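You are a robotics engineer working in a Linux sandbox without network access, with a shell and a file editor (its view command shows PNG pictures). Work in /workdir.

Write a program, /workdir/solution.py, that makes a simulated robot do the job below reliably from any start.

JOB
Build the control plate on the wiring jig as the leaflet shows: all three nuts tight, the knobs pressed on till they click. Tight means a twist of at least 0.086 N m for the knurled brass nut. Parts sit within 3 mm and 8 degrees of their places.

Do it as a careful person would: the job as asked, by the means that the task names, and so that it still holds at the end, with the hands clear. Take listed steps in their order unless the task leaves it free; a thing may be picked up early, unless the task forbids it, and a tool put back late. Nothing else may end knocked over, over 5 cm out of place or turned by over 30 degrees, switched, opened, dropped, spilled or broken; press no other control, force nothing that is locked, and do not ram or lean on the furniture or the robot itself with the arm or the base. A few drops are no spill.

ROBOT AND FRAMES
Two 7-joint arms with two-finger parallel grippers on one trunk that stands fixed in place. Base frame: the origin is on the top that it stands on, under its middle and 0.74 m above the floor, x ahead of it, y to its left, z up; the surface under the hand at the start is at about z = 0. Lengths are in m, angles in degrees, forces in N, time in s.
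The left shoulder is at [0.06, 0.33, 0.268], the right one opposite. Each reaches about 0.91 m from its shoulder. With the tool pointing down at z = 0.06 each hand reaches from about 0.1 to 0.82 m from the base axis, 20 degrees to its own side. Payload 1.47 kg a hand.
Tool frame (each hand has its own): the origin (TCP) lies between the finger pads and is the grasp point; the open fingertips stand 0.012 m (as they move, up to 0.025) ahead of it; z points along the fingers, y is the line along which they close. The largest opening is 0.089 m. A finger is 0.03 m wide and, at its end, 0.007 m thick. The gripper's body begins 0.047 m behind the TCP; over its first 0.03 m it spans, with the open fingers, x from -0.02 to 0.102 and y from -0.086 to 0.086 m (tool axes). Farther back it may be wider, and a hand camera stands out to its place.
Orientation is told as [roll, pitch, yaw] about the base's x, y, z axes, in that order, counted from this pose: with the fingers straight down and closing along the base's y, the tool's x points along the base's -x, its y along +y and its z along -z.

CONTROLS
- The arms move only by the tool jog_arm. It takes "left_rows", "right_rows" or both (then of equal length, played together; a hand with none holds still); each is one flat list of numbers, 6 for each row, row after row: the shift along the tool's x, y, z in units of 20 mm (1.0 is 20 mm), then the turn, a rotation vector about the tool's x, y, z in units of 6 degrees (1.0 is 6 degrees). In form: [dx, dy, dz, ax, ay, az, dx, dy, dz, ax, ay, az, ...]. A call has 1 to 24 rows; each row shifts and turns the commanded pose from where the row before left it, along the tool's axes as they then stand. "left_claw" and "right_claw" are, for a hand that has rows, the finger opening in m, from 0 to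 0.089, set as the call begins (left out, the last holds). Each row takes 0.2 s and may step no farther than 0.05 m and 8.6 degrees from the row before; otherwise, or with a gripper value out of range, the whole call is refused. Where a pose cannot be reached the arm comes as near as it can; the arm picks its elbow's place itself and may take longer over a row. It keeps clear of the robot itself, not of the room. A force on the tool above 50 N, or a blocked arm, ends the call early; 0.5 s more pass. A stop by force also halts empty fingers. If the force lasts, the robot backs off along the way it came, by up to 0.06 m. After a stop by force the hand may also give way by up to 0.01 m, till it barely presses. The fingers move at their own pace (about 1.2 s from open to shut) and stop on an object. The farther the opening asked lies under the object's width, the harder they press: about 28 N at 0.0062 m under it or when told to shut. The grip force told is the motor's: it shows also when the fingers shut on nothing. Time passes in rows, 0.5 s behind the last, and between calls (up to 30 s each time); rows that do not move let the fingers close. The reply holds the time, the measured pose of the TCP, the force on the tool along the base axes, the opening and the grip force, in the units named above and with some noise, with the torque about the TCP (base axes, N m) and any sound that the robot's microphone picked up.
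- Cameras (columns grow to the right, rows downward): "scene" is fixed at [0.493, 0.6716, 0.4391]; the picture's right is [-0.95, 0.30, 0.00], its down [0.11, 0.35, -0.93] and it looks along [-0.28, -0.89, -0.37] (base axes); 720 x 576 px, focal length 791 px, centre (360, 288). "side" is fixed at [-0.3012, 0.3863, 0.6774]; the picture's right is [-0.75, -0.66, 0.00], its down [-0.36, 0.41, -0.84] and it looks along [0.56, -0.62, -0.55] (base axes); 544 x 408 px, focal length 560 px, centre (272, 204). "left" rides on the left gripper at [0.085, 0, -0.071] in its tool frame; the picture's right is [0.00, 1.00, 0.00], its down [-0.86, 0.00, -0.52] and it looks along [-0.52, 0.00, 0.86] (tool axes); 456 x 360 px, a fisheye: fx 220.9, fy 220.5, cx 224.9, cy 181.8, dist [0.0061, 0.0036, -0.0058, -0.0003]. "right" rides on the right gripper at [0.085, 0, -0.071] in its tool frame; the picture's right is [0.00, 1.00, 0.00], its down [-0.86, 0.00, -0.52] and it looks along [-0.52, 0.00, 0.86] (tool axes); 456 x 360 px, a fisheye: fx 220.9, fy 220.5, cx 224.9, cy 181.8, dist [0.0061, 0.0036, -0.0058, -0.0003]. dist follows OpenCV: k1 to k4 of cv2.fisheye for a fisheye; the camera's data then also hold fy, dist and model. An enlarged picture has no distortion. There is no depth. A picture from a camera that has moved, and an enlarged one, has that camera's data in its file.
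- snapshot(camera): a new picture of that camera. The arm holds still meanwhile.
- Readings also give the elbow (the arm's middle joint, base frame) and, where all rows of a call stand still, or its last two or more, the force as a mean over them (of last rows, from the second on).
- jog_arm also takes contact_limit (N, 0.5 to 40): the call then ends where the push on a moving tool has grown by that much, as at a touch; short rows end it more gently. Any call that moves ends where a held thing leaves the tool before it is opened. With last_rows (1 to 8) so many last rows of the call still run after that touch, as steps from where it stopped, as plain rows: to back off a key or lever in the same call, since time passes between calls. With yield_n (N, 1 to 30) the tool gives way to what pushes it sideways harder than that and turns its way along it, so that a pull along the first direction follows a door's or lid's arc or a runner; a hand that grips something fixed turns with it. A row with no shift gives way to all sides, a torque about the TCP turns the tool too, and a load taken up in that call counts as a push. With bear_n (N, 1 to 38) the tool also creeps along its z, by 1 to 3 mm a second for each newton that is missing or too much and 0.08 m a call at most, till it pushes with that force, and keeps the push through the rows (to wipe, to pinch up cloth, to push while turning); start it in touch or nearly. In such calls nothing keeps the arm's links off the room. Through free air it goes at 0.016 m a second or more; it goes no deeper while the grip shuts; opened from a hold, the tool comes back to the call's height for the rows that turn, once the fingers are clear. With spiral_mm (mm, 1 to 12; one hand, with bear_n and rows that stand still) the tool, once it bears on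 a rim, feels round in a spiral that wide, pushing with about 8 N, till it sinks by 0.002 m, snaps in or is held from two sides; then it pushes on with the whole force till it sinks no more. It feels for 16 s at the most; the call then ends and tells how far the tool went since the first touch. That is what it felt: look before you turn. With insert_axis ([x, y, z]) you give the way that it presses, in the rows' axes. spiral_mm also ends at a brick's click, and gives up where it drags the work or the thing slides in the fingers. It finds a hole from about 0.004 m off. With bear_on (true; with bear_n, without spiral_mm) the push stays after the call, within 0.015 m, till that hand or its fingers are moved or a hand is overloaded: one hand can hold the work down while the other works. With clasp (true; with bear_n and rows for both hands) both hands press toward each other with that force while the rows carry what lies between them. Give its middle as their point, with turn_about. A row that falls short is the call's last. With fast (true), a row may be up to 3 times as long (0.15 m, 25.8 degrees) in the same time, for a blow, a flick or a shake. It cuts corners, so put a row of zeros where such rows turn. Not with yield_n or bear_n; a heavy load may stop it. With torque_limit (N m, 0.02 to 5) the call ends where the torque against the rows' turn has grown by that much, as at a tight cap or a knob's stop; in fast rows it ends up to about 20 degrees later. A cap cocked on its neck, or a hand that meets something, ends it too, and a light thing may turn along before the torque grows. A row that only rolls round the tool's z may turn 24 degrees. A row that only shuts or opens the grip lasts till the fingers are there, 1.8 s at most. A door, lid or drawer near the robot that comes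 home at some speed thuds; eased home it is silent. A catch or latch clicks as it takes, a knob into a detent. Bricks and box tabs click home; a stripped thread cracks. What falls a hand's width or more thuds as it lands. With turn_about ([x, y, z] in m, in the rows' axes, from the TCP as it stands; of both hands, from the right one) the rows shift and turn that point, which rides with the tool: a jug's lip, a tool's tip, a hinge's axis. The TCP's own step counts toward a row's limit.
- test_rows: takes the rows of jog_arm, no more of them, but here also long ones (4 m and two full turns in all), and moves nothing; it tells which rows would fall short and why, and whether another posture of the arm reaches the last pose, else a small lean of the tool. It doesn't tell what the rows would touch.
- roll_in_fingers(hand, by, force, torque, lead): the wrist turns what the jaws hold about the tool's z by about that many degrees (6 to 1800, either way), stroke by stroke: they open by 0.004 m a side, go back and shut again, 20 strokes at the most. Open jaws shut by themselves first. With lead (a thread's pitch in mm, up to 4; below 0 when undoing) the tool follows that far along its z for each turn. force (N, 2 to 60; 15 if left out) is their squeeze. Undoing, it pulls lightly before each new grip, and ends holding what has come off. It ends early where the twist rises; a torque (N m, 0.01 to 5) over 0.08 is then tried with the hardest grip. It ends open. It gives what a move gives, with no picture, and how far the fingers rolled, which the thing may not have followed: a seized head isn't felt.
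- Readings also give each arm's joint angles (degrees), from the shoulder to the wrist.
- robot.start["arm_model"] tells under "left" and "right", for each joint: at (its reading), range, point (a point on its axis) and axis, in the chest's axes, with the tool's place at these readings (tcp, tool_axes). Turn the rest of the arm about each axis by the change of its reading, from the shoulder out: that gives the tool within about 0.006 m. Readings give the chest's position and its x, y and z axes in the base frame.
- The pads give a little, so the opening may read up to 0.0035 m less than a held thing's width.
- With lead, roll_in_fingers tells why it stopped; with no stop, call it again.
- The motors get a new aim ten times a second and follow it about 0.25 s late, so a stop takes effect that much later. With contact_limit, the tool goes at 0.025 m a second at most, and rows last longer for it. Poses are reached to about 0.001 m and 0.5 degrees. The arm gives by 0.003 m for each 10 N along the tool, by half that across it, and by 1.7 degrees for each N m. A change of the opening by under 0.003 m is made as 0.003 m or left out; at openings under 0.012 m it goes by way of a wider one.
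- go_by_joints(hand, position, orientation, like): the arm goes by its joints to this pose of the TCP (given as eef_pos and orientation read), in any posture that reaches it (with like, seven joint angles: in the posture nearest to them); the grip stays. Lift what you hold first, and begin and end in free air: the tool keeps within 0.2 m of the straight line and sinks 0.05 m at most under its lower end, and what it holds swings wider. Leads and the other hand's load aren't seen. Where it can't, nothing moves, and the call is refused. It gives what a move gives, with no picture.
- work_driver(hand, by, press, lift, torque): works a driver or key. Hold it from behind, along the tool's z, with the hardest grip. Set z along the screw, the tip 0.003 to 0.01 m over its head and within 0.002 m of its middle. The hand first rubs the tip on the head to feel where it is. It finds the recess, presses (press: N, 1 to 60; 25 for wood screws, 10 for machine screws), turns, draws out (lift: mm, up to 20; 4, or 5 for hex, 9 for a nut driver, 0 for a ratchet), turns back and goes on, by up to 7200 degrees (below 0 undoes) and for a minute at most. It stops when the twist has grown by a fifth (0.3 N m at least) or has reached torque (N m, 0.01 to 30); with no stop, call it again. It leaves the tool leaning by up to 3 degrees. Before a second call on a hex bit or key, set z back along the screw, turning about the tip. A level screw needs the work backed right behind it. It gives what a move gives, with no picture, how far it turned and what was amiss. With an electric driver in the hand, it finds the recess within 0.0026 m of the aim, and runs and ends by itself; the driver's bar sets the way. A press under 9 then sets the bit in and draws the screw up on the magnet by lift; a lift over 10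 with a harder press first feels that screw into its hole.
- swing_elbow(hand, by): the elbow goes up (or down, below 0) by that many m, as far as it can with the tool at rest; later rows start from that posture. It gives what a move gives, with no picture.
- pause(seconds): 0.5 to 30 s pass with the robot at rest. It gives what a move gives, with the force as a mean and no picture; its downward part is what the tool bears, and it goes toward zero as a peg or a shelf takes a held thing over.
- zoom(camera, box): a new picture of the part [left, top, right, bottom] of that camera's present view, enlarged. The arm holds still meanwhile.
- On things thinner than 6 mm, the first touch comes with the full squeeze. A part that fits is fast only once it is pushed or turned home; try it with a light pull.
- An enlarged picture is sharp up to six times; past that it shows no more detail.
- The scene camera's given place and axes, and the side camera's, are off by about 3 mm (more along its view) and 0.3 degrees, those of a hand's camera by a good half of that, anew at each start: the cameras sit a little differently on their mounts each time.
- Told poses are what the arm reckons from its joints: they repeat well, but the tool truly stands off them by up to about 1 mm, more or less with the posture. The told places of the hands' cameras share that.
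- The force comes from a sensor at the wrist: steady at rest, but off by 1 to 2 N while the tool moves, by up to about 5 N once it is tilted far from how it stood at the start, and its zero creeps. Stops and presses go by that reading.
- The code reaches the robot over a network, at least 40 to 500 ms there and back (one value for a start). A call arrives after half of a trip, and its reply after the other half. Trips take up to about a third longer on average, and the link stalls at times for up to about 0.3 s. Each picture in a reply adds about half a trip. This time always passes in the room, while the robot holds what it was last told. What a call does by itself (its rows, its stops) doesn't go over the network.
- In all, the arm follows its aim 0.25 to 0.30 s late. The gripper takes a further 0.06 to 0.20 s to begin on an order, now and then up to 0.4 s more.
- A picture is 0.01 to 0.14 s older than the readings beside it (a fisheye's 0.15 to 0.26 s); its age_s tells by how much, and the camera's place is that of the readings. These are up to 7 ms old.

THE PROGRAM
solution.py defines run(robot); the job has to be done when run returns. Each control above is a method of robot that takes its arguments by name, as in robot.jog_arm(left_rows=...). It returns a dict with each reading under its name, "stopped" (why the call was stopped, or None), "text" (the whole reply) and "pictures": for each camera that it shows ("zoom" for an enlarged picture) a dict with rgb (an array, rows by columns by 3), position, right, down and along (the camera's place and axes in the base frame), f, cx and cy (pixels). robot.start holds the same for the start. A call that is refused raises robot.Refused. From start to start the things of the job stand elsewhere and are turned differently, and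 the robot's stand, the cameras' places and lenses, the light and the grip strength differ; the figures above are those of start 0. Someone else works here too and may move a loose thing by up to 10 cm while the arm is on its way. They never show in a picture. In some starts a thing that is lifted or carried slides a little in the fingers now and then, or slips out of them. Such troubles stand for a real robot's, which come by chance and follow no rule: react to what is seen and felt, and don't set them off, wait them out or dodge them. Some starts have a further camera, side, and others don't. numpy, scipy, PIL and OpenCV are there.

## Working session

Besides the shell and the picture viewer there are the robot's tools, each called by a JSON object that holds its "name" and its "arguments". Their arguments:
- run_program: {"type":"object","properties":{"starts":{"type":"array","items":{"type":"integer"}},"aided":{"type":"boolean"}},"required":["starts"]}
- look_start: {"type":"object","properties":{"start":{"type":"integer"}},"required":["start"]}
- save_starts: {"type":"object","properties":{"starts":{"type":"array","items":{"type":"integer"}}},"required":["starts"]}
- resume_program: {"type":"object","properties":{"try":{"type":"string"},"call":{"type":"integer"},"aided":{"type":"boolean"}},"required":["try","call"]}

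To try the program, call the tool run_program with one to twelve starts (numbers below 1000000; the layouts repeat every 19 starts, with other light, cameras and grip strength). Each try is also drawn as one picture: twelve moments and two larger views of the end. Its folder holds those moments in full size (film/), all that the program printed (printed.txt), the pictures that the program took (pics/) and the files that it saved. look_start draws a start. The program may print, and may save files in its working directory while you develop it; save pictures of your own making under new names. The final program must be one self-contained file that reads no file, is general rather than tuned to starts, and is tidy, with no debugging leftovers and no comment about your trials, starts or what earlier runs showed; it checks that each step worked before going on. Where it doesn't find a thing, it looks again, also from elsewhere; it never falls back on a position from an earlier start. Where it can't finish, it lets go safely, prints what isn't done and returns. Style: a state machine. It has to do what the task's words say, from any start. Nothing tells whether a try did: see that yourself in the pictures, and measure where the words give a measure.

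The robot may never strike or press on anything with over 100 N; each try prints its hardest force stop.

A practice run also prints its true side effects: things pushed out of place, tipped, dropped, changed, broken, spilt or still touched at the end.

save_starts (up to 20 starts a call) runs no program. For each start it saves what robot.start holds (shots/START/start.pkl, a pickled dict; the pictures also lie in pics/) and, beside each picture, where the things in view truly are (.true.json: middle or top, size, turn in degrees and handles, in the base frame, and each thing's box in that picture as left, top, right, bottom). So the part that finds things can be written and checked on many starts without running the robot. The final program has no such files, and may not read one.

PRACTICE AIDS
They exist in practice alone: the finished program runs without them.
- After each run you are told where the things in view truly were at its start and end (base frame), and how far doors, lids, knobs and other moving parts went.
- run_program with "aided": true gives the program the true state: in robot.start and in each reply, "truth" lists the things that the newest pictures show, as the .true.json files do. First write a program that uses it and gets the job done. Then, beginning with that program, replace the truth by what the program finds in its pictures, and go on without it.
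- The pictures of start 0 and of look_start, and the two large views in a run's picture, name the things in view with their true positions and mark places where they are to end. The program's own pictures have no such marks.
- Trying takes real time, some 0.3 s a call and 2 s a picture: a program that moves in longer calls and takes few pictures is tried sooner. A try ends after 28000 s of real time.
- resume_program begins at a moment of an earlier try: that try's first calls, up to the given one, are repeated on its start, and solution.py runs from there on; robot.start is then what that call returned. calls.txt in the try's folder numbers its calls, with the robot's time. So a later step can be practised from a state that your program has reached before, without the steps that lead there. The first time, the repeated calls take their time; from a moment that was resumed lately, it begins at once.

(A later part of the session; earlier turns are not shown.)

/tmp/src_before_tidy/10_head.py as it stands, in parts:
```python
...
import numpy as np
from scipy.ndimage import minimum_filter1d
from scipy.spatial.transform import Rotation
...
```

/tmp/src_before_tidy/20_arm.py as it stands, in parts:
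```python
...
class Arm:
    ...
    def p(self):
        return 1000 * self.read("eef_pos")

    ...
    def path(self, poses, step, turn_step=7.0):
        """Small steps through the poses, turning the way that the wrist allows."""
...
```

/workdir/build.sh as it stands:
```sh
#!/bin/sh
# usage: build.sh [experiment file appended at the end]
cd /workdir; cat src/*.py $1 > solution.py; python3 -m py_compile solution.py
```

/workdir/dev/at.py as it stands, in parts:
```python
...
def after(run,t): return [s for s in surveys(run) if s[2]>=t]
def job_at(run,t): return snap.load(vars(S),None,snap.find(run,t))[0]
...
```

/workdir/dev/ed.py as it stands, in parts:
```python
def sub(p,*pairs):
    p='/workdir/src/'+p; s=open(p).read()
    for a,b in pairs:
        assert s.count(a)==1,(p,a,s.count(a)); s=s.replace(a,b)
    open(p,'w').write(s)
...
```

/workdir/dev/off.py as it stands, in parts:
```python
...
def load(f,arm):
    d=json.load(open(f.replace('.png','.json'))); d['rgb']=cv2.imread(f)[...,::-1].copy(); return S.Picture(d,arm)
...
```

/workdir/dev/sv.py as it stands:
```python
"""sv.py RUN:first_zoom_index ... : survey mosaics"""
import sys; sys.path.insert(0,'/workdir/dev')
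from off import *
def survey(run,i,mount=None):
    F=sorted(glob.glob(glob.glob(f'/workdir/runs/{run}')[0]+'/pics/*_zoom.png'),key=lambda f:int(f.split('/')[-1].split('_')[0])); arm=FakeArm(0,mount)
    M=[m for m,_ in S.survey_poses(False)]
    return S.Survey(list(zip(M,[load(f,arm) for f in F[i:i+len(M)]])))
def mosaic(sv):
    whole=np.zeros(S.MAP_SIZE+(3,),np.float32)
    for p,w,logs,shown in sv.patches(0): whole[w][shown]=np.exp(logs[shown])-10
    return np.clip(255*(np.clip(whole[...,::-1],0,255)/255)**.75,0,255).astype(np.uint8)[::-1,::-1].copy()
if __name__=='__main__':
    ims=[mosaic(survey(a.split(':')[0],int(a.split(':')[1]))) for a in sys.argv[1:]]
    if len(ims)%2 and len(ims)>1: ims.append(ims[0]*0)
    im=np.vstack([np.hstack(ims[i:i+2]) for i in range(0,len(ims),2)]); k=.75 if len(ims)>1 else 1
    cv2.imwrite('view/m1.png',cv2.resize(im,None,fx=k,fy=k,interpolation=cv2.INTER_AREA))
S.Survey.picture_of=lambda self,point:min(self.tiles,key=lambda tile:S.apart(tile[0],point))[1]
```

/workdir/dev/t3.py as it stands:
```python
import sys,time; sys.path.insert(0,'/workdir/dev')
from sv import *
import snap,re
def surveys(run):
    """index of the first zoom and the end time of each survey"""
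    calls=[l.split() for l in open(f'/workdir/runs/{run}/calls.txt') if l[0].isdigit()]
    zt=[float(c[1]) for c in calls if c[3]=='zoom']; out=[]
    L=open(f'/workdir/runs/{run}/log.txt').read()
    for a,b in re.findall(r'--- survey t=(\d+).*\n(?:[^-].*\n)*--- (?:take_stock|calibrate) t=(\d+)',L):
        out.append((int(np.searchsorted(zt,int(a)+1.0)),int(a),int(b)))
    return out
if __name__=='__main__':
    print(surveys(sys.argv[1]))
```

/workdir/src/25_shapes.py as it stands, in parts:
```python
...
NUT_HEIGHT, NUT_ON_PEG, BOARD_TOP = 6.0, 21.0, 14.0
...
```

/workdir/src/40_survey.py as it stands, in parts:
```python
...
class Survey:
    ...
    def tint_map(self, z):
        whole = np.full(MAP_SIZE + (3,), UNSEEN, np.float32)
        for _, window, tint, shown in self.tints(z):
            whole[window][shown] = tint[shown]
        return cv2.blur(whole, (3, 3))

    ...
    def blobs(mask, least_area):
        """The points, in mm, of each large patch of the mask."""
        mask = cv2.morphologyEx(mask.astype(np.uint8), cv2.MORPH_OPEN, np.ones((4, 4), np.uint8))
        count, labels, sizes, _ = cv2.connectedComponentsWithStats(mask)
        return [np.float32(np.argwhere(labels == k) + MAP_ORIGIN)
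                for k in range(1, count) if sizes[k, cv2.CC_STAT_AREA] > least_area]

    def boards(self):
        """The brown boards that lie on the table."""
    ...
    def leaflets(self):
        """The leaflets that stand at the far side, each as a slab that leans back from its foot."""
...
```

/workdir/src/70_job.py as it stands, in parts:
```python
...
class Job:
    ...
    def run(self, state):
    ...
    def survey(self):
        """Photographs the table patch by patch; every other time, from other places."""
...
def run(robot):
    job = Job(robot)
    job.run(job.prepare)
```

```bash
cd /workdir; ./build.sh; python3 dev/t13.py 067_start107:37:42 2>&1 | tail -14; cp exp/final_v1.py solution.py; grep -n "nut" runs/067_start107/log.txt | sed -n 1,60p | cut -c1-170
```

```text
067_start107 37 [ 353.2 -208.8   24. ]
    [ 345.55 -216.95   22.  ] lean 48 floor 14.0 0.61 0.32
    [ 344.75 -216.38   21.11] lean 29 floor 14.0 0.65 0.36
    [ 345.49 -217.01   21.74] lean 133 floor 14.0 0.61 0.32
    [ 344.27 -216.93   26.64] lean 10 floor 21.0 0.59 0.32
067_start107 42 [ 354.  -210.7   24. ]
    [ 344.68 -217.04   24.  ] lean 0 floor 21.0 0.51 0.2
    [ 345.68 -217.19   21.95] lean 49 floor 14.0 0.61 0.32
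    [ 345.47 -217.21   21.76] lean 132 floor 14.0 0.61 0.32
    [ 344.86 -216.68   21.09] lean 30 floor 14.0 0.61 0.35
15:  nut upright 0 [ 264.6 -301.3   24. ] yaw 0 floor 21 s0.85
16:  nut upright 0 [ 353.2 -255.    24. ] yaw 0 floor 21 s0.83
17:  nut upright 0 [ 308.9 -278.2   24. ] yaw 0 floor 21 s0.83
50:  nut upright 0 [ 264.6 -301.4   24. ] yaw 0 floor 21 s0.86
51:  nut upright 0 [ 353.3 -255.    24. ] yaw 0 floor 21 s0.83
52:  nut upright 0 [ 309.  -278.2   24. ] yaw 0 floor 21 s0.77
99:  nut upright 0 [ 264.3 -301.4   24. ] yaw 0 floor 21 s0.88
100:  nut upright 0 [ 308.7 -278.2   24. ] yaw 0 floor 21 s0.85
101:  nut upright 0 [ 353. -255.   24.] yaw 0 floor 21 s0.83
175:  nut upright 0 [ 353.3 -254.9   24. ] yaw 0 floor 21 s0.86
176:  nut upright 0 [ 309.  -278.1   24. ] yaw 0 floor 21 s0.84
177:  nut upright 0 [ 264.6 -301.3   24. ] yaw 0 floor 21 s0.84
222:grasp left nut [ 353.3 -254.9   47.6] yaw 90 tilt 0 open 25.66482880970625 cost 0.0 slide None
223:look nut lean 0 to 0 [ 353.5 -254.5   24. ] moved [0.1 0.5 0. ] yaw 0 floor 21 s0.93
225:grasp left nut [ 353.5 -254.5   47.6] yaw 90 tilt 0 open 25.66482880970625 cost 0.0 slide None
229:--- fit_nut t=777 [-4  3 57]
230:DROP ('nut', 0) at [ 339.4 -228.    62. ] row 3/16
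231:TROUBLE in fit_nut: test drop
234:seated? nut 0 off [ 3.2 -3.1  7.9] lean 0.0 yaw -179.9 s0.38
237:seated? nut -1 off [ 2.6 -5.   5.2] lean 0.0 yaw -179.9 s0.34
240:seated? nut 1 off [ 2.6 -6.6  7.4] lean 0.0 yaw -179.9 s0.31
248:  nut upright 0 [ 353.2 -208.8   24. ] yaw 0 floor 21 s0.77
249:  nut upright 0 [ 264.3 -301.4   24. ] yaw 0 floor 21 s0.86
250:  nut upright 0 [ 308.7 -278.2   24. ] yaw 0 floor 21 s0.81
254:grasp left nut [ 353.2 -208.8   47.6] yaw 15 tilt 0 open 25.664828809706226 cost 0.0 slide None
255:look nut lean 48 to 176 [ 345.5 -216.9   22. ] moved [-7.7 -8.1 -2. ] yaw 178 floor 14 s0.61
257:grasp left nut [ 345.5 -216.9   45.6] yaw 416 tilt 0 open 25.912443639722294 cost 10.1 slide None
258:look nut lean 93 to 63 [ 346.8 -226.5   28.7] moved [ 1.3 -9.5  6.7] yaw -117 floor 21 s0.43
260:TROUBLE in approach: the nut is not at [ 346. -217.   22.]
263:seated? nut 0 off [ 1.2 -4.8  5.9] lean 0.0 yaw -179.9 s0.39
266:seated? nut -1 off [ 0.6 -6.   7.4] lean 0.0 yaw -179.9 s0.38
269:seated? nut 1 off [-0.5 -6.6  9.4] lean 0.0 yaw -179.9 s0.32
278:  nut upright 0 [ 354.  -210.8   24. ] yaw 0 floor 21 s0.72
279:  nut upright 0 [ 264.6 -301.5   24. ] yaw 0 floor 21 s0.84
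280:  nut upright 0 [ 309.  -278.3   24. ] yaw 0 floor 21 s0.78
284:grasp left nut [ 354.  -210.8   47.6] yaw 15 tilt 0 open 25.664828809706226 cost 0.0 slide None
285:look nut lean 0 to 0 [ 344.6 -217.    24. ] moved [-9.4 -6.3  0. ] yaw 0 floor 21 s0.50
287:TROUBLE in approach: the nut is not at [ 354. -211.   24.]
290:seated? nut 0 off [-3.8 -5.   8.2] lean 0.0 yaw -179.9 s0.30
293:seated? nut -1 off [-2.9 -5.1  9.4] lean 0.0 yaw -179.9 s0.33
296:seated? nut 1 off [-3.5 -4.7  9.4] lean 0.0 yaw -179.9 s0.33
304:  nut upright 0 [ 264.3 -301.4   24. ] yaw 0 floor 21 s0.88
305:  nut upright 0 [ 349.8 -210.8   24. ] yaw 0 floor 21 s0.29
306:  nut upright 0 [ 308.7 -278.3   24. ] yaw 0 floor 21 s0.82
310:grasp left nut [ 349.8 -210.8   47.6] yaw 15 tilt 0 open 25.664828809706226 cost 0.0 slide None
311:look nut lean 95 to 19 [ 340.6 -218.4   28.6] moved [-9.2 -7.6  4.6] yaw -161 floor 21 s0.58
313:grasp left nut [ 331.1 -221.7   52.2] yaw 19 tilt 0 open 25.665060057745784 cost 4.0 slide None
314:look nut lean 0 to 0 [ 342.1 -219.1   24. ] moved [ 1.5 -0.7 -4.6] yaw 0 floor 21 s0.52
316:grasp left nut [ 342.1 -219.1   47.6] yaw 30 tilt 0 open 25.664828809706236 cost 0.0 slide None
320:TROUBLE in take: the fingers do not hold the nut: they are 6.1 mm apart
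323:seated? nut 0 off [-2.8 -5.7  8.2] lean 0.0 yaw -179.9 s0.31
326:seated? nut -1 off [-4.4  0.5  6.4] lean 0.0 yaw -179.9 s0.35
329:seated? nut 1 off [-2.5 -5.8  9.2] lean 0.0 yaw -179.9 s0.31
338:  nut upright 0 [ 354.2 -210.4   24. ] yaw 0 floor 21 s0.43
339:  nut upright 0 [ 264.8 -301.3   24. ] yaw 0 floor 21 s0.86
340:  nut upright 0 [ 309.1 -278.1   24. ] yaw 0 floor 21 s0.78
344:grasp left nut [ 354.2 -210.4   47.6] yaw 15 tilt 0 open 25.664828809706226 cost 0.0 slide None
345:look nut lean 29 to -166 [ 344.9 -216.5   21.1] moved [-9.3 -6.1 -2.9] yaw -166 floor 14 s0.67
347:grasp left nut [ 348.4 -214.6   44.7] yaw 29 tilt 0 open 26.374907481940614 cost 11.0 slide None
351:TROUBLE in take: the fingers do not hold the nut: they are 6.1 mm apart
```

View /workdir/view/m1.png

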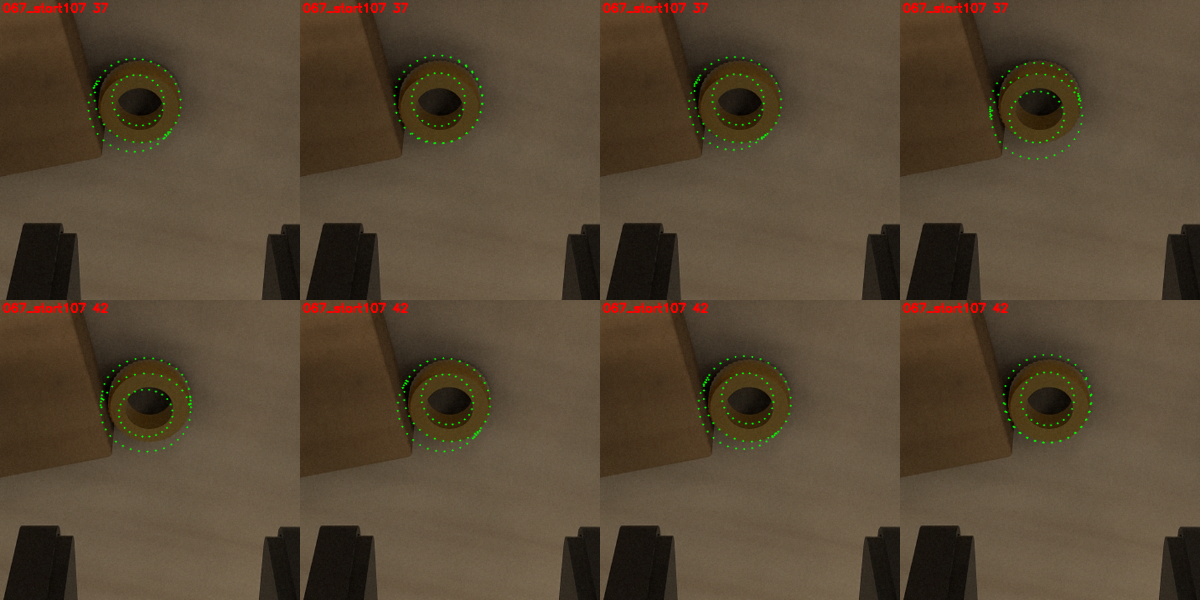

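```bash
cd /workdir; cat src/40_survey.py | grep -v '#D$'; cat dev/at.py; cat dev/off.py
```

```text
# ------------------------------------------------------------------ the survey of the table

MAP_ORIGIN, MAP_SIZE = np.array([-60.0, -540.0]), (680, 900)       # maps have a pixel per mm, rows along x
UNSEEN = (-2.0, 0.0, 0.0)       # the tint of places that no picture shows
TILE = 125.0                    # half the side of the patch of table that one survey picture is for


def map_point(row, column, z):
    return at_height(MAP_ORIGIN + [row, column], z)


class Survey:
    """Pictures of the whole table from above, and what they show."""

    def __init__(self, tiles):
        self.tiles = tiles          # pairs of a patch's middle and its picture

    def patches(self, z):
        """Each picture redrawn from straight above for things at this height, with its window in the map."""
        for middle, picture in self.tiles:
            low = np.maximum(np.round(middle[:2] - TILE - MAP_ORIGIN), 0).astype(int)
            high = np.minimum(low + 2 * int(TILE), MAP_SIZE)
            x, y = np.meshgrid(*[np.arange(low[k], high[k]) + MAP_ORIGIN[k] for k in (0, 1)], indexing="ij")
            pixels = picture.project(np.stack([x, y, np.full_like(x, z)], -1))
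            shown = ((pixels > 2) & (pixels < picture.size - 3)).all(-1)
            smooth = cv2.GaussianBlur(picture.rgb.astype(np.float32), (0, 0), 0.5 * picture.pixels_per_mm(middle))
            logs = np.log(picture.sample(smooth, np.clip(pixels, 0, picture.size - 1)) + 10)
            yield picture, np.s_[low[0]:high[0], low[1]:high[1]], logs, shown

    def tints(self, z):
        """Like patches, but giving how much brighter, redder and yellower than the table each place is."""
        patches = [(picture, window, logs @ np.float32([[1, 1, 0], [0, -1, 1], [0, 0, -1]]), shown)
                   for picture, window, logs, shown in self.patches(z)]
        table = np.median(np.concatenate([tint[shown][::20] for _, _, tint, shown in patches]), axis=0)
        for picture, window, tint, shown in patches:
            wood = shown & (abs(tint - table)[..., 1:] < 0.07).all(-1)
            yield picture, window, tint - (np.median(tint[wood], axis=0) if wood.mean() > 0.1 else table), shown

    def tint_map(self, z):
        whole = np.full(MAP_SIZE + (3,), UNSEEN, np.float32)
        for _, window, tint, shown in self.tints(z):
            whole[window][shown] = tint[shown]
        return cv2.blur(whole, (3, 3))

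    def flat_shape(self, shape, z, yaws, rolls=(0,)):
        """The place where a shape, with its origin at this height, fits best, and its score."""
        points, tangents = shape.outline(1e4 * UP)
        maps = np.zeros((8,) + MAP_SIZE, np.float32)
        for _, window, logs, shown in self.patches(z + points[:, 2].mean()):
            found = direction_maps(cv2.Sobel(logs, -1, 0, 1) / 8, cv2.Sobel(logs, -1, 1, 0) / 8, 3) * shown
            maps[(slice(None),) + window] = np.maximum(maps[(slice(None),) + window], found)
        maps = np.pad(maps[:, ::2, ::2], ((0, 0), (60, 60), (60, 60)))
        rows, columns = MAP_SIZE[0] // 2, MAP_SIZE[1] // 2
        best, best_score = None, -1.0
        for roll, yaw in product(rolls, yaws):
            R = turn("yz", (roll, yaw))
            normals = np.cross(tangents @ R.T, UP)
            scores = np.zeros((rows, columns), np.float32)
            for (i, j, _), k in zip(np.round(points @ R.T / 2).astype(int) + 60, direction_of(normals)):
                scores += maps[k, i:i + rows, j:j + columns]
            if scores.max() / len(points) > best_score:
                row, column = np.unravel_index(scores.argmax(), scores.shape)
                best, best_score = Body(shape, map_point(2 * row, 2 * column, z), R), scores.max() / len(points)
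        return fit([picture for _, picture in self.tiles], best, [2, 2, 0, 0, 0, 2], reach=2.5), float(best_score)

    def spots(self, kind):
        """Places whose colour stands out as this kind's does."""
        weights, inner, outer, least, z = SPOT_LOOKS[kind]
        spots = []
        for picture, window, tint, shown in self.tints(z):
            look = np.pad(tint @ np.float32(weights), outer, mode="edge")
            rings = []
            for radius in (outer, *inner):
                offsets = np.round(ring(radius, 0, count=16)[:, :2]).astype(int) + outer
                rings.append(np.sort([look[i:i + shown.shape[0], j:j + shown.shape[1]] for i, j in offsets], axis=0))
            on, around = np.max([values[3:10].mean(0) for values in rings[1:]], axis=0), rings[0][7:13].mean(0)
            strength = cv2.GaussianBlur(on - around, (0, 0), 1.5)
            spots += self.peaks(strength * shown / least, picture, window, z)
        return self.strongest(spots)

    def oddities(self):
        """Places where something small stands out from its surroundings, whatever its colour."""
        spots = []
        for picture, window, logs, shown in self.patches(8):
            levels = np.uint8(np.clip(60 * logs - 100, 0, 255))
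            odd = cv2.absdiff(levels, cv2.medianBlur(levels, 41)).max(2)
            strength = cv2.GaussianBlur(np.float32(np.minimum(odd, 20)), (0, 0), 5) / 4
            spots += self.peaks(strength * shown, picture, window, 8)
        return self.strongest(spots)

    @staticmethod
    def peaks(strength, picture, window, z):
        """The peaks over 1 in a patch's map: each one's strength, its point, and the picture."""
        found = np.argwhere((strength > 1) & (strength == cv2.dilate(strength, np.ones((15, 15), np.uint8))))
        return [(float(strength[row, column]), map_point(row + window[0].start, column + window[1].start, z), picture)
                for row, column in found if 8 < min(row, column, strength.shape[0] - row, strength.shape[1] - column)]

    @staticmethod
    def strongest(spots):
        kept = []
        for spot in sorted(spots, key=lambda spot: -spot[0]):
            if all(apart(spot[1], other[1]) > 14 for other in kept):
                kept.append(spot)
        return kept

    @staticmethod
    def blobs(mask, least_area):
        """The points, in mm, of each large patch of the mask."""
        mask = cv2.morphologyEx(mask.astype(np.uint8), cv2.MORPH_OPEN, np.ones((4, 4), np.uint8))
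        count, labels, sizes, _ = cv2.connectedComponentsWithStats(mask)
        return [np.float32(np.argwhere(labels == k) + MAP_ORIGIN)
                for k in range(1, count) if sizes[k, cv2.CC_STAT_AREA] > least_area]

    def boards(self):
        """The brown boards that lie on the table."""
        boards, tint = [], self.tint_map(BOARD_TOP - 3)
        for points in self.blobs((tint[..., 1] > 0.05) & (tint[..., 1] + tint[..., 2] > 0.17), 3500):
            middle, size, angle = cv2.minAreaRect(points)
            half = np.array(size) / 2 - 1
            boards.append(Body(Shape(boxes=[(np.r_[-half, 0], np.r_[half, BOARD_TOP])]),
                               at_height(middle, 0), turn("z", angle)))
        return boards

    @cached_property
    def bare(self):
        """A map of where the bare table shows."""
        tint = self.tint_map(0)
        bare = (tint[..., 0] > -0.6) & (abs(tint[..., 1]) < 0.09) & (abs(tint[..., 2]) < 0.12)
        return cv2.morphologyEx(bare.astype(np.uint8), cv2.MORPH_CLOSE, np.ones((3, 3), np.uint8))

    @cached_property
    def right_edge(self):
        """The y at which the table meets the wall, or else at which the map ends."""
        return MAP_ORIGIN[1] + np.argmax(self.bare[200:560].mean(0) > 0.4)

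    def wall(self):
        return Body(Shape(boxes=[([-900, -900, -900], [2000, self.right_edge, 2000])]), np.zeros(3))

    def leaflets(self):
        """The leaflets that stand at the far side, each as a slab that leans back from its foot."""
        tint = self.tint_map(0)
        paper = (tint[..., 1] + tint[..., 2] < -0.12) & (tint[..., 0] > -0.8)
        paper[:, :int(self.right_edge + 15 - MAP_ORIGIN[1])] = False
        leaflets = []
        for points in self.blobs(paper, 800):
            if points[:, 0].max() < 560 or np.ptp(points[:, 1]) < 25:
                continue
            front = points[np.unique(points[:, 1], return_index=True)[1]].astype(float)
            apart_by = len(front) // 3
            slope = np.median((front[apart_by:, 0] - front[:-apart_by, 0]) / apart_by)
            off = front[:, 0] - slope * front[:, 1]
            foot = front[abs(off - np.median(off)) < 3]
            if len(foot) > 10:
                half = apart(foot[0], foot[-1]) / 2 + 10
                leaflets.append(Body(Shape(boxes=[([0, -half, -200], [150, half, 305])]),
                                     at_height((foot[0] + foot[-1]) / 2, 0),
                                     turn("z", -np.degrees(np.arctan(slope))) @ turn("y", 25)))
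        return [one for one in leaflets if all(other.distance(one.p) > 0 for other in leaflets if other is not one)]

    def room(self, known):
        """A map of how far each place is from anything that is not bare table, leaving out the known bodies."""
        bare = self.bare.copy()
        for body in known:
            hull = cv2.convexHull(np.int32(body.hull[:, 1::-1] - MAP_ORIGIN[::-1]))
            cv2.polylines(cv2.fillConvexPoly(bare, hull, 1), [hull], True, 1, 24)
        return cv2.distanceTransform(np.pad(bare, 1), cv2.DIST_L2, 5)[1:-1, 1:-1]


# For each kind: the blend of tints that marks it, radii on it and one around it, the least
# contrast between the two, and the height at which it is looked for.
SPOT_LOOKS = {"pot": ([0, -0.5, -1], [6], 20, 0.12, 12.0),
              "nut": ([0, -1, 1], [6, 2], 12, 0.15, 24.0),
              "knob": ([-1, 0, 0], [5], 17, 0.5, 12.0)}

"""at.py RUN:TIME:x,y,z[:n] ... : crops around a point from the n surveys that end after this time"""
import sys; sys.path.insert(0,'/workdir/dev')
from t3 import *
def after(run,t): return [s for s in surveys(run) if s[2]>=t]
def job_at(run,t): return snap.load(vars(S),None,snap.find(run,t))[0]
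def crop(pic,p,r=40,size=300,im=None):
    u=pic.project(p[None])[0]; k=size/(2*r*pic.pixels_per_mm(p))
    return cv2.warpAffine(pic.rgb[...,::-1] if im is None else im,np.array([[k,0,size/2-k*u[0]],[0,k,size/2-k*u[1]]]),(size,size),flags=cv2.INTER_CUBIC)
def grid(ims,c=4):
    while len(ims)%c: ims.append(ims[0]*0)
    cv2.imwrite('/workdir/view/m1.png',np.vstack([np.hstack(ims[i:i+c]) for i in range(0,len(ims),c)]))
if __name__=='__main__':
    ims=[]
    for a in sys.argv[1:]:
        run,t,p,*n=a.split(':'); p=np.array(p.split(','),float)
        for i,t0,t1 in after(run,float(t))[:int(n[0]) if n else 2]:
            sv=survey(run,i,job_at(run,t1).left.mount); im=crop(sv.picture_of(p),p); cv2.putText(im,f'{run[4:]} {t1}',(4,16),0,.55,(0,0,255),2); ims.append(im)
    grid(ims)
"""Offline helpers (development only)."""
import sys,json,glob,cv2,numpy as np,types
sys.path.insert(0,'/workdir'); sys.path.insert(0,'/workdir/dev')
from mont import mont
S=types.ModuleType('S'); sys.modules['S']=S
exec(compile(''.join(open(f).read() for f in sorted(glob.glob('/workdir/src/*.py'))),'src','exec'),S.__dict__)
np.set_printoptions(precision=2,suppress=True,linewidth=160)
class FakeArm:
    def __init__(s,opening=89,mount=None): s.opening=opening; s.mount=np.zeros(6) if mount is None else np.array(mount,float); s.name='left'; s.camera_place=np.array([85,0,-69.9]); s.camera_axes=np.array([[0.0, 1.0, 0.0], [-0.8553, 0.0, -0.5183], [-0.5183, 0.0, 0.8553]])
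def load(f,arm):
    d=json.load(open(f.replace('.png','.json'))); d['rgb']=cv2.imread(f)[...,::-1].copy(); return S.Picture(d,arm)
def draw(pic,*bodies,others=()):
    im=pic.rgb[...,::-1].copy()
    for b in bodies:
        P,u,n=pic.outline(b,others)
        for a in u: cv2.circle(im,(int(a[0]*16),int(a[1]*16)),14,(0,255,0),-1,cv2.LINE_AA,4)
    return im
```

```bash
cd /workdir; cat src/30_picture.py | grep -v '#D$'; cat dev/snap.py
```

```text
# ------------------------------------------------------------------ pictures

def direction_maps(slope_a, slope_b, slack):
    """For each of eight directions, how clear an edge across it lies within some pixels of each pixel."""
    across = [np.linalg.norm(slope_a * np.float32(np.cos(a)) + slope_b * np.float32(np.sin(a)), axis=2)
              for a in np.arange(8) * np.pi / 8]
    disc = cv2.getStructuringElement(cv2.MORPH_ELLIPSE, (2 * int(slack / 2) + 1,) * 2)
    maps = [np.clip((across[k] - across[k - 4] - 0.008) / 0.05, 0, 1) for k in range(8)]
    return np.array([cv2.GaussianBlur(cv2.dilate(one, disc), (0, 0), max(slack / 2, 0.6)) for one in maps])


def direction_of(normals):
    return np.round(np.arctan2(normals[:, 1], normals[:, 0]) * 8 / np.pi).astype(int) % 8


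class Picture:
    """A pinhole picture from a hand's camera, and the fitting of shapes to its edges."""

    def __init__(self, shot, arm):
        self.rgb, self.arm, self.opening = shot["rgb"], arm, arm.opening
        self.f, self.centre = shot["f"], np.array([shot["cx"], shot["cy"]]) - 0.5
        self.told_eye = 1000 * np.array(shot["position"])
        self.told_axes = np.array([shot["right"], shot["down"], shot["along"]])
        self.tool_axes = self.told_axes.T @ arm.camera_axes
        self.tcp = self.told_eye - self.tool_axes @ arm.camera_place
        self.size = np.array(self.rgb.shape[1::-1])
        logs = np.log(cv2.GaussianBlur(self.rgb.astype(np.float32), (0, 0), 1.0) + 25)
        self.slopes = cv2.Sobel(logs, -1, 1, 0) / 8, cv2.Sobel(logs, -1, 0, 1) / 8
        self.maps = {}

    @property
    def eye(self):
        return self.told_eye + self.arm.mount[:3] @ self.told_axes

    @property
    def axes(self):
        return swivel(self.arm.mount[3:]) @ self.told_axes

    def project(self, points):
        q = (points - self.eye) @ self.axes.T
        return self.centre + self.f * q[..., :2] / np.maximum(q[..., 2:], 1.0)

    def pixels_per_mm(self, point):
        return self.f / float((point - self.eye) @ self.axes[2])

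    def shows(self, points):
        """Whether the points lie in the picture and are not behind the fingers."""
        pixels = self.project(points)
        shown = ((pixels > 3) & (pixels < self.size - 4)).all(1)
        start, eye = (points - self.tcp) @ self.tool_axes, (self.eye - self.tcp) @ self.tool_axes
        inner, tip = self.opening / 2 - 0.3, tip_ahead(self.opening) + 0.7
        for side in (-1, 1):
            for thick, end in ((9.5, tip), (14, tip - 20), (36, tip - 42)):
                y = sorted([side * inner, side * (inner + thick)])
                shown &= ~enters_box(start, eye - start, [-16, y[0], -60], [16, y[1], end])
        return shown

    def outline(self, body, others=()):
        """The body's visible edge points, their pixels and the edges' normals in the picture."""
        points, tangents = body.shape.outline(body.own(self.eye))
        points, tangents = body.point(points), tangents @ body.R.T
        seen = self.shows(points)
        for other in others:
            seen &= ~other.hides(points, self.eye, skin=-0.5)
        points, pixels = points[seen], self.project(points[seen])
        along = self.project(points + 0.1 * tangents[seen]) - pixels
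        along /= np.maximum(np.linalg.norm(along, axis=1, keepdims=True), 1e-9)
        return points, pixels, along[:, ::-1] * [-1, 1]

    def sample(self, image, pixels, mode=cv2.INTER_LINEAR):
        return cv2.remap(image, np.ascontiguousarray(pixels, np.float32), None, mode)

    def edges_near(self, pixels, normals, reach, scale):
        """For each pixel, the offset of the likeliest edge along its normal, and its clearness.

        The slopes are averaged over a millimetre of the edge, which quiets the picture's grain.
        """
        steps = np.arange(-reach - 0.5, reach + 0.6, 0.5)
        track = pixels[:, None] + steps[None, :, None] * normals[:, None]
        along = scale * normals[:, None, ::-1] * [1, -1]
        across = sum(self.sample(self.slopes[k], track + mm * along, cv2.INTER_CUBIC) * normals[:, k, None, None]
                     for k in (0, 1) for mm in (-0.6, -0.3, 0, 0.3, 0.6))
        across = np.linalg.norm(across, axis=2) / 5
        before, here, after = across[:, :-2], across[:, 1:-1], across[:, 2:]
        peaks = np.where((here >= before) & (here >= after), here, 0)
        best = np.argmax(np.sqrt(peaks) * np.exp(-0.7 * (steps[1:-1] / reach) ** 2), axis=1)
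        at = np.arange(len(best)), best
        nudge = 0.25 * (after[at] - before[at]) / np.maximum(2 * here[at] - before[at] - after[at], 1e-6)
        return steps[1:-1][best] + np.clip(nudge, -0.25, 0.25), np.clip((peaks[at] - 0.015) / 0.035, 0, 1)

    def support(self, body, others=()):
        """The share of the body's visible outline that lies on edges of the picture."""
        points, pixels, normals = self.outline(body, others)
        if len(points) < 12:
            return 0.0
        scale = self.pixels_per_mm(body.p)
        slack = max(1.0, 0.3 * scale)
        offsets, clearness = self.edges_near(pixels, normals, 2 * slack, scale)
        return float(np.mean(clearness * np.exp(-0.5 * (offsets / slack) ** 2)))

    def search(self, bodies, radius, step=1.0, others=()):
        """The best of these bodies, each tried at level shifts up to the radius, and its score."""
        grid = np.arange(-int(radius / step), int(radius / step) + 1) * step
        shifts = np.array([[x, y, 0] for x in grid for y in grid if np.hypot(x, y) <= radius])
        slack = round(2 * step * self.pixels_per_mm(bodies[0].p)) / 2
        if slack not in self.maps:
            self.maps[slack] = direction_maps(*self.slopes, slack)
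        best, best_score = bodies[0], 0.0
        for body in bodies:
            points, _, normals = self.outline(body, others)
            if len(points) < 12:
                continue
            pixels = np.clip(np.round(self.project(points + shifts[:, None])), 0, self.size - 1).astype(int)
            scores = self.maps[slack][direction_of(normals), pixels[..., 1], pixels[..., 0]].mean(1)
            if scores.max() > best_score:
                best, best_score = body.shifted(shifts[scores.argmax()]), float(scores.max())
        return best, best_score


def fit(pictures, body, doubt, reach=1.5, others=(), mount_doubt=np.zeros(6), axes=np.eye(3)):
    """Draws a body onto the pictures' edges.

    doubt says how far it may be off: three shifts (mm) and three turns (degrees) along the
    given axes.  With mount_doubt, the camera's mount is corrected as well.
    """
    arm = pictures[0].arm
    scale = np.r_[doubt[:3], np.radians(doubt[3:]), mount_doubt[:3], np.radians(mount_doubt[3:])]
    gone = np.zeros(12)
    for window in np.geomspace(reach, 0.3, 9):
        normal_matrix, pull = np.eye(12), -gone
        for picture in pictures:
            points, pixels, normals = picture.outline(body, others)
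            if not len(points):
                continue
            span = max(1.5, window * picture.pixels_per_mm(body.p))
            offsets, clearness = picture.edges_near(pixels, normals, span, picture.pixels_per_mm(body.p))
            q = (points - picture.eye) @ picture.axes.T
            by_q = picture.f / q[:, 2:] * np.c_[normals, -(normals * q[:, :2]).sum(1) / q[:, 2]]
            by_point = by_q @ picture.axes
            J = np.c_[by_point @ axes, np.cross(points - body.p, by_point) @ axes, -by_q, np.cross(q, by_q)] * scale
            weight = clearness / (1 + (offsets / (0.35 * span)) ** 2) / 2.0 ** 2
            normal_matrix = normal_matrix + J.T @ (J * weight[:, None])
            pull = pull + J.T @ (weight * offsets)
        change = np.linalg.solve(normal_matrix, pull)
        gone += change
        change *= scale
        body = replace(body, p=body.p + axes @ change[:3], R=swivel(axes @ change[3:6]) @ body.R)
        arm.mount = arm.mount + change[6:]
    return body


def fit_mount(pictures, jig):
    """Finds the jig and the camera's error together, from pictures that were taken from all sides.

    The error shifts the jig's image along with the tool, so a first guess comes from where each picture has it.
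    """
    arm = pictures[0].arm
    arm.mount = np.zeros(6)
    seen = np.concatenate([picture.search([jig], 12, 1.5)[0].p[:2] for picture in pictures])
    effects = np.concatenate([np.c_[np.eye(2), -picture.tool_axes[:2, :2]] for picture in pictures])
    guess = np.linalg.lstsq(effects, seen, rcond=None)[0]
    arm.mount[:3] = arm.camera_axes @ at_height(guess[2:], 0)
    jig = replace(jig, p=at_height(guess, jig.p[2]))
    return fit(pictures, jig, [3, 3, 0.5, 0.1, 0.1, 2], reach=4, mount_doubt=np.array([3, 3, 3, 0.2, 0.2, 0.2]))
"""Snapshots of the Job for resume_program (development only)."""
import pickle,gzip,glob
class P(pickle.Pickler):
    def persistent_id(s,o):
        if o is s.robot: return 'robot'
        return s.names.get(id(o))
class U(pickle.Unpickler):
    def persistent_load(s,n): return s.robot if n=='robot' else s.G[n]
def save(G,job,state):
    pics=job.left.readings.pop('pictures',None); survey,job.last_survey=job.last_survey,None
    with gzip.open(f"state_{job.left.readings['clock']:07.1f}.pkl",'wb',1) as f:
        p=P(f); p.robot=job.robot; p.names={id(v):k for k,v in G.items() if (isinstance(v,type) and v.__module__==G['__name__']) or isinstance(v,(G['Shape'],G['Body']))}
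        p.dump((job,state))
    job.last_survey=survey
def load(G,robot,f):
    u=U(gzip.open(f)); u.G=G; u.robot=robot; job,state=u.load()
    if robot is not None: job.left.readings.update({k:v for k,v in robot.start.items() if k!='pictures'})
    job.bench.__dict__.setdefault('spoilt',[]); job.bench.__dict__.setdefault('sought',[])
    job.__dict__.setdefault('shaken',False); job.bench.__dict__.setdefault('close_ups',{})
    job.bench.__dict__.setdefault('wall',G['Body'](G['Shape'](boxes=[([-900,-900,-900],[2000,max(-534,job.bench.jig.p[1]-408),2000])]),G['np'].zeros(3)))
    return job,state
def find(run,t):
    return min(glob.glob(f'/workdir/runs/{run}/state_*.pkl'),key=lambda f:abs(float(f.split('state_')[1][:-4])-t))
```

```bash
cd /workdir; cat dev/t3.py | head -50; python3 - <<'E'
import json,glob
for f in sorted(glob.glob('shots/*/pics/*scene*.true.json'))[:3]:
    for t in json.load(open(f)):
        if 'board' in str(t.get('name','')) : print(f,t)
E
cat > dev/t16.py <<'E'
"""t16.py RUN:TIME ... : board rectangles in surveys"""
import sys; sys.path.insert(0,'/workdir/dev')
from at import *
for a in sys.argv[1:]:
    run,t,*n=a.split(':')
    for i,t0,t1 in after(run,float(t))[:int(n[0]) if n else 1]:
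        sv=survey(run,i,job_at(run,t1).left.mount)
        print(run,t1,' | '.join(f'{b.p[:2]} yaw {b.yaw%90:.1f} size {np.sort(2*b.shape.boxes[0][1][:2])}' for b in sv.boards()))
E
python3 dev/t16.py 067_start107:0:8 067_start106:1000:3
```

```text
import sys,time; sys.path.insert(0,'/workdir/dev')
from sv import *
import snap,re
def surveys(run):
    """index of the first zoom and the end time of each survey"""
    calls=[l.split() for l in open(f'/workdir/runs/{run}/calls.txt') if l[0].isdigit()]
    zt=[float(c[1]) for c in calls if c[3]=='zoom']; out=[]
    L=open(f'/workdir/runs/{run}/log.txt').read()
    for a,b in re.findall(r'--- survey t=(\d+).*\n(?:[^-].*\n)*--- (?:take_stock|calibrate) t=(\d+)',L):
        out.append((int(np.searchsorted(zt,int(a)+1.0)),int(a),int(b)))
    return out
if __name__=='__main__':
    print(surveys(sys.argv[1]))
067_start107 49 [281. 294.] yaw 90.0 size [ 40. 168.] | [ 322.72 -301.38] yaw 27.6 size [112.48 149.27]
067_start107 181 [281.5 293. ] yaw 90.0 size [ 42. 169.] | [ 323.03 -301.87] yaw 27.6 size [111.08 148.8 ]
067_start107 348 [281.5 294. ] yaw 90.0 size [ 40. 169.] | [ 322.84 -301.46] yaw 27.7 size [112.18 149.73]
067_start107 610 [281.5 293. ] yaw 90.0 size [ 42. 169.] | [ 322.88 -301.56] yaw 27.7 size [110.85 149.05]
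067_start107 874 [281. 294.] yaw 0.0 size [ 40. 168.] | [ 319.78 -293.25] yaw 27.4 size [129.42 151.5 ]
067_start107 989 [281.5 293. ] yaw 90.0 size [ 42. 169.] | [ 319.68 -293.85] yaw 27.5 size [127.6  150.39]
067_start107 1094 [281.5 294. ] yaw 90.0 size [ 40. 169.] | [ 319.3  -293.39] yaw 27.3 size [129.52 150.6 ]
067_start107 1230 [281.5 293. ] yaw 90.0 size [ 42. 169.] | [ 319.29 -293.96] yaw 27.4 size [128.47 149.59]
067_start106 1318 [280.5 268.5] yaw 0.0 size [ 91. 169.] | [ 277.  -297.5] yaw 90.0 size [109. 148.]
067_start106 1470 [280.5 269.5] yaw 90.0 size [ 89. 169.] | [ 277. -297.] yaw 90.0 size [110. 148.]
067_start106 1633 [281.  268.5] yaw 0.0 size [ 91. 170.] | [ 277. -298.] yaw 90.0 size [110. 148.]Traceback (most recent call last):
  File "<stdin>", line 4, in <module>
AttributeError: 'str' object has no attribute 'get'
```

```bash
cd /workdir; python3 - <<'E'
import sys; sys.path.insert(0,'dev')
from ed import *
sub('10_head.py',("from scipy.ndimage import minimum_filter1d","from scipy.ndimage import binary_fill_holes, minimum_filter1d"))
sub('40_survey.py',
('''    def blobs(mask, least_area):
        """The points, in mm, of each large patch of the mask."""
        mask = cv2.morphologyEx(mask.astype(np.uint8), cv2.MORPH_OPEN, np.ones((4, 4), np.uint8))
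''','''    def blobs(mask, least_area, least_width):
        """The points, in mm, of each large patch of the mask, without what is narrow about it."""
        disc = cv2.getStructuringElement(cv2.MORPH_ELLIPSE, (least_width, least_width))
        mask = cv2.morphologyEx(mask.astype(np.uint8), cv2.MORPH_OPEN, disc)
'''),
('''        """The brown boards that lie on the table."""
        boards, tint = [], self.tint_map(BOARD_TOP - 3)
        for points in self.blobs((tint[..., 1] > 0.05) & (tint[..., 1] + tint[..., 2] > 0.17), 3500):
''','''        """The brown boards that lie on the table; a brass nut beside one is much the same colour."""
        boards, tint = [], self.tint_map(BOARD_TOP - 3)
        brown = binary_fill_holes((tint[..., 1] > 0.05) & (tint[..., 1] + tint[..., 2] > 0.17))
        for points in self.blobs(brown, 3500, 25):
'''),
("self.blobs(paper, 800)","self.blobs(paper, 800, 5)"))
E
cat > dev/t16.py <<'E'
"""t16.py RUN:TIME ... : board rectangles in surveys, old and new"""
import sys; sys.path.insert(0,'/workdir/dev')
from at import *
def old(sv):
    t=sv.tint_map(11); m=cv2.morphologyEx(((t[...,1]>.05)&(t[...,1]+t[...,2]>.17)).astype(np.uint8),cv2.MORPH_OPEN,np.ones((4,4),np.uint8))
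    c,l,s,_=cv2.connectedComponentsWithStats(m)
    return [cv2.minAreaRect(np.float32(np.argwhere(l==k)+S.MAP_ORIGIN)) for k in range(1,c) if s[k,4]>3500]
for a in sys.argv[1:]:
    run,t,*n=a.split(':')
    for i,t0,t1 in after(run,float(t))[:int(n[0]) if n else 1]:
        sv=survey(run,i,job_at(run,t1).left.mount)
        print(run[4:],t1,' | '.join(f'{b.p[:2].round()} {b.yaw%90:.0f} {np.sort(2*b.shape.boxes[0][1][:2]).round()}' for b in sv.boards()),'  OLD ',' | '.join(f'{np.round(m)} {a%90:.0f} {(np.sort(s)-2).round()}' for m,s,a in old(sv)),' L',[(l.p[:2].round().tolist(),round(l.shape.boxes[0][1][1])) for l in sv.leaflets()])
E
python3 dev/t16.py 067_start107:700:3 $(for s in 93 94 95 96 97 98 99 100 101 102 103 104; do echo 066_start$s:0; done) $(for s in 105 106 108 109 110 111 112 113 114 115 116; do echo 067_start$s:0; done)
```

```text
start107 874 [280. 293.] 90 [ 40. 168.] | [ 322. -302.] 28 [112. 149.]   OLD  [281. 294.] 0 [ 40. 168.] | [ 320. -293.] 27 [129. 152.]  L [([450.0, -24.0], 222)]
start107 989 [280. 292.] 90 [ 42. 169.] | [ 322. -303.] 28 [111. 149.]   OLD  [282. 293.] 0 [ 42. 169.] | [ 320. -294.] 27 [128. 150.]  L [([450.0, -22.0], 222)]
start107 1094 [280. 293.] 90 [ 40. 169.] | [ 322. -303.] 28 [112. 149.]   OLD  [282. 294.] 0 [ 40. 169.] | [ 319. -293.] 27 [130. 151.]  L [([450.0, -24.0], 222)]
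start93 41 [331. 292.] 90 [ 41. 168.] | [ 413. -242.] 83 [111. 151.]   OLD  [332. 294.] 0 [ 41. 168.] | [ 414. -241.] 83 [111. 151.]  L [([528.0, -72.0], 222)]
start94 44 [ 219. -264.] 3 [111. 148.] | [330. 293.] 90 [ 40. 169.]   OLD  [ 220. -263.] 3 [111. 148.] | [332. 294.] 0 [ 40. 169.]  L [([526.0, -72.0], 222)]
start95 39 [ 230. -276.] 1 [111. 149.] | [332. 292.] 90 [ 41. 169.]   OLD  [ 231. -276.] 1 [111. 149.] | [332. 294.] 0 [ 41. 169.]  L [([512.0, -180.0], 223)]
start96 55 [ 227. -279.] 87 [111. 149.] | [330. 292.] 90 [ 42. 168.]   OLD  [ 228. -278.] 87 [111. 149.] | [331. 293.] 0 [ 42. 168.]  L [([518.0, -40.0], 222)]
start97 40 [ 241. -266.] 62 [110. 149.] | [330. 293.] 90 [ 40. 169.]   OLD  [ 242. -265.] 62 [110. 149.] | [332. 294.] 0 [ 40. 169.]  L [([492.0, -58.0], 222)]
start98 42 [330. 293.] 90 [ 40. 169.] | [ 348. -309.] 2 [112. 148.]   OLD  [332. 294.] 0 [ 40. 169.] | [ 349. -308.] 2 [113. 148.]  L [([504.0, -44.0], 221)]
start99 44 [ 311. -276.] 60 [111. 150.] | [330. 292.] 90 [ 41. 169.]   OLD  [ 312. -275.] 60 [111. 150.] | [332. 294.] 0 [ 41. 169.]  L [([492.0, -93.0], 222)]
start100 38 [330. 293.] 90 [ 40. 169.] | [ 369. -309.] 3 [113. 148.]   OLD  [332. 294.] 0 [ 40. 168.] | [ 370. -308.] 3 [113. 148.]  L [([522.0, -178.0], 223)]
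start101 44 [330. 293.] 90 [ 40. 169.] | [ 358. -307.] 25 [113. 148.]   OLD  [330. 294.] 0 [ 40. 169.] | [ 359. -306.] 25 [113. 148.]  L [([514.0, -98.0], 222)]
start102 39 [ 256. -386.] 90 [113. 147.] | [280. 222.] 90 [ 91. 169.]   OLD  [ 258. -384.] 0 [113. 147.] | [280. 222.] 0 [ 91. 169.]  L [([473.0, -225.0], 223), ([475.0, 253.0], 71)]
start103 40 [330. 293.] 90 [ 40. 168.] | [ 375. -299.] 80 [113. 149.]   OLD  [331. 294.] 0 [ 40. 168.] | [ 376. -298.] 80 [113. 149.]  L [([530.0, -58.0], 221)]
start104 40 [330. 220.] 90 [ 91. 168.] | [ 384. -404.] 86 [116. 150.]   OLD  [331. 220.] 0 [ 91. 168.] | [ 385. -403.] 86 [116. 150.]  L [([498.0, -104.0], 223), ([526.0, 252.0], 72)]
start105 38 [ 316. -299.] 2 [112. 148.] | [331. 292.] 90 [ 41. 168.]   OLD  [ 317. -298.] 2 [112. 148.] | [332. 294.] 0 [ 41. 168.]  L [([506.0, -27.0], 222)]
start106 50 [280. 268.] 90 [ 89. 169.] | [ 276. -298.] 90 [110. 148.]   OLD  [280. 270.] 0 [ 89. 169.] | [ 277. -297.] 0 [110. 148.]  L [([478.0, -56.0], 222), ([476.0, 278.0], 46)]
start108 42 [230. 292.] 90 [ 41. 169.] | [ 293. -270.] 69 [111. 149.]   OLD  [230. 294.] 0 [ 41. 169.] | [ 294. -269.] 69 [111. 149.]  L [([428.0, -86.0], 222)]
start109 48 [ 282. -318.] 4 [112. 148.] | [332. 293.] 90 [ 40. 169.]   OLD  [ 283. -317.] 4 [112. 148.] | [332. 294.] 0 [ 40. 169.]  L [([537.0, -64.0], 222)]
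start110 56 [ 270. -331.] 3 [112. 149.] | [280. 268.] 90 [ 90. 169.]   OLD  [ 271. -330.] 4 [112. 148.] | [282. 269.] 0 [ 90. 169.]  L [([449.0, -42.0], 222), ([476.0, 278.0], 46)]
start111 59 [332. 294.] 90 [ 39. 169.] | [ 368. -296.] 62 [111. 151.]   OLD  [332. 294.] 0 [ 39. 169.] | [ 369. -295.] 62 [111. 151.]  L [([528.0, -70.0], 222)]
start112 40 [330. 294.] 90 [ 39. 168.] | [ 413. -240.] 83 [110. 151.]   OLD  [331. 294.] 0 [ 39. 168.] | [ 414. -239.] 83 [110. 151.]  L [([527.0, -70.0], 222)]
start113 48 [ 219. -264.] 3 [110. 148.] | [330. 293.] 90 [ 40. 169.]   OLD  [ 220. -263.] 3 [110. 148.] | [330. 294.] 0 [ 41. 169.]  L [([526.0, -71.0], 221)]
start114 39 [ 229. -277.] 1 [110. 149.] | [330. 292.] 90 [ 41. 169.]   OLD  [ 230. -276.] 1 [110. 149.] | [332. 294.] 0 [ 41. 169.]  L [([510.0, -180.0], 223)]
start115 38 [ 227. -279.] 87 [111. 149.] | [332. 292.] 90 [ 42. 169.]   OLD  [ 228. -278.] 87 [111. 149.] | [332. 293.] 0 [ 42. 169.]  L [([519.0, -40.0], 222)]
start116 49 [ 240. -267.] 62 [110. 149.] | [330. 292.] 90 [ 41. 169.]   OLD  [ 241. -266.] 62 [110. 149.] | [330. 294.] 0 [ 41. 169.]  L [([490.0, -59.0], 221)]
```

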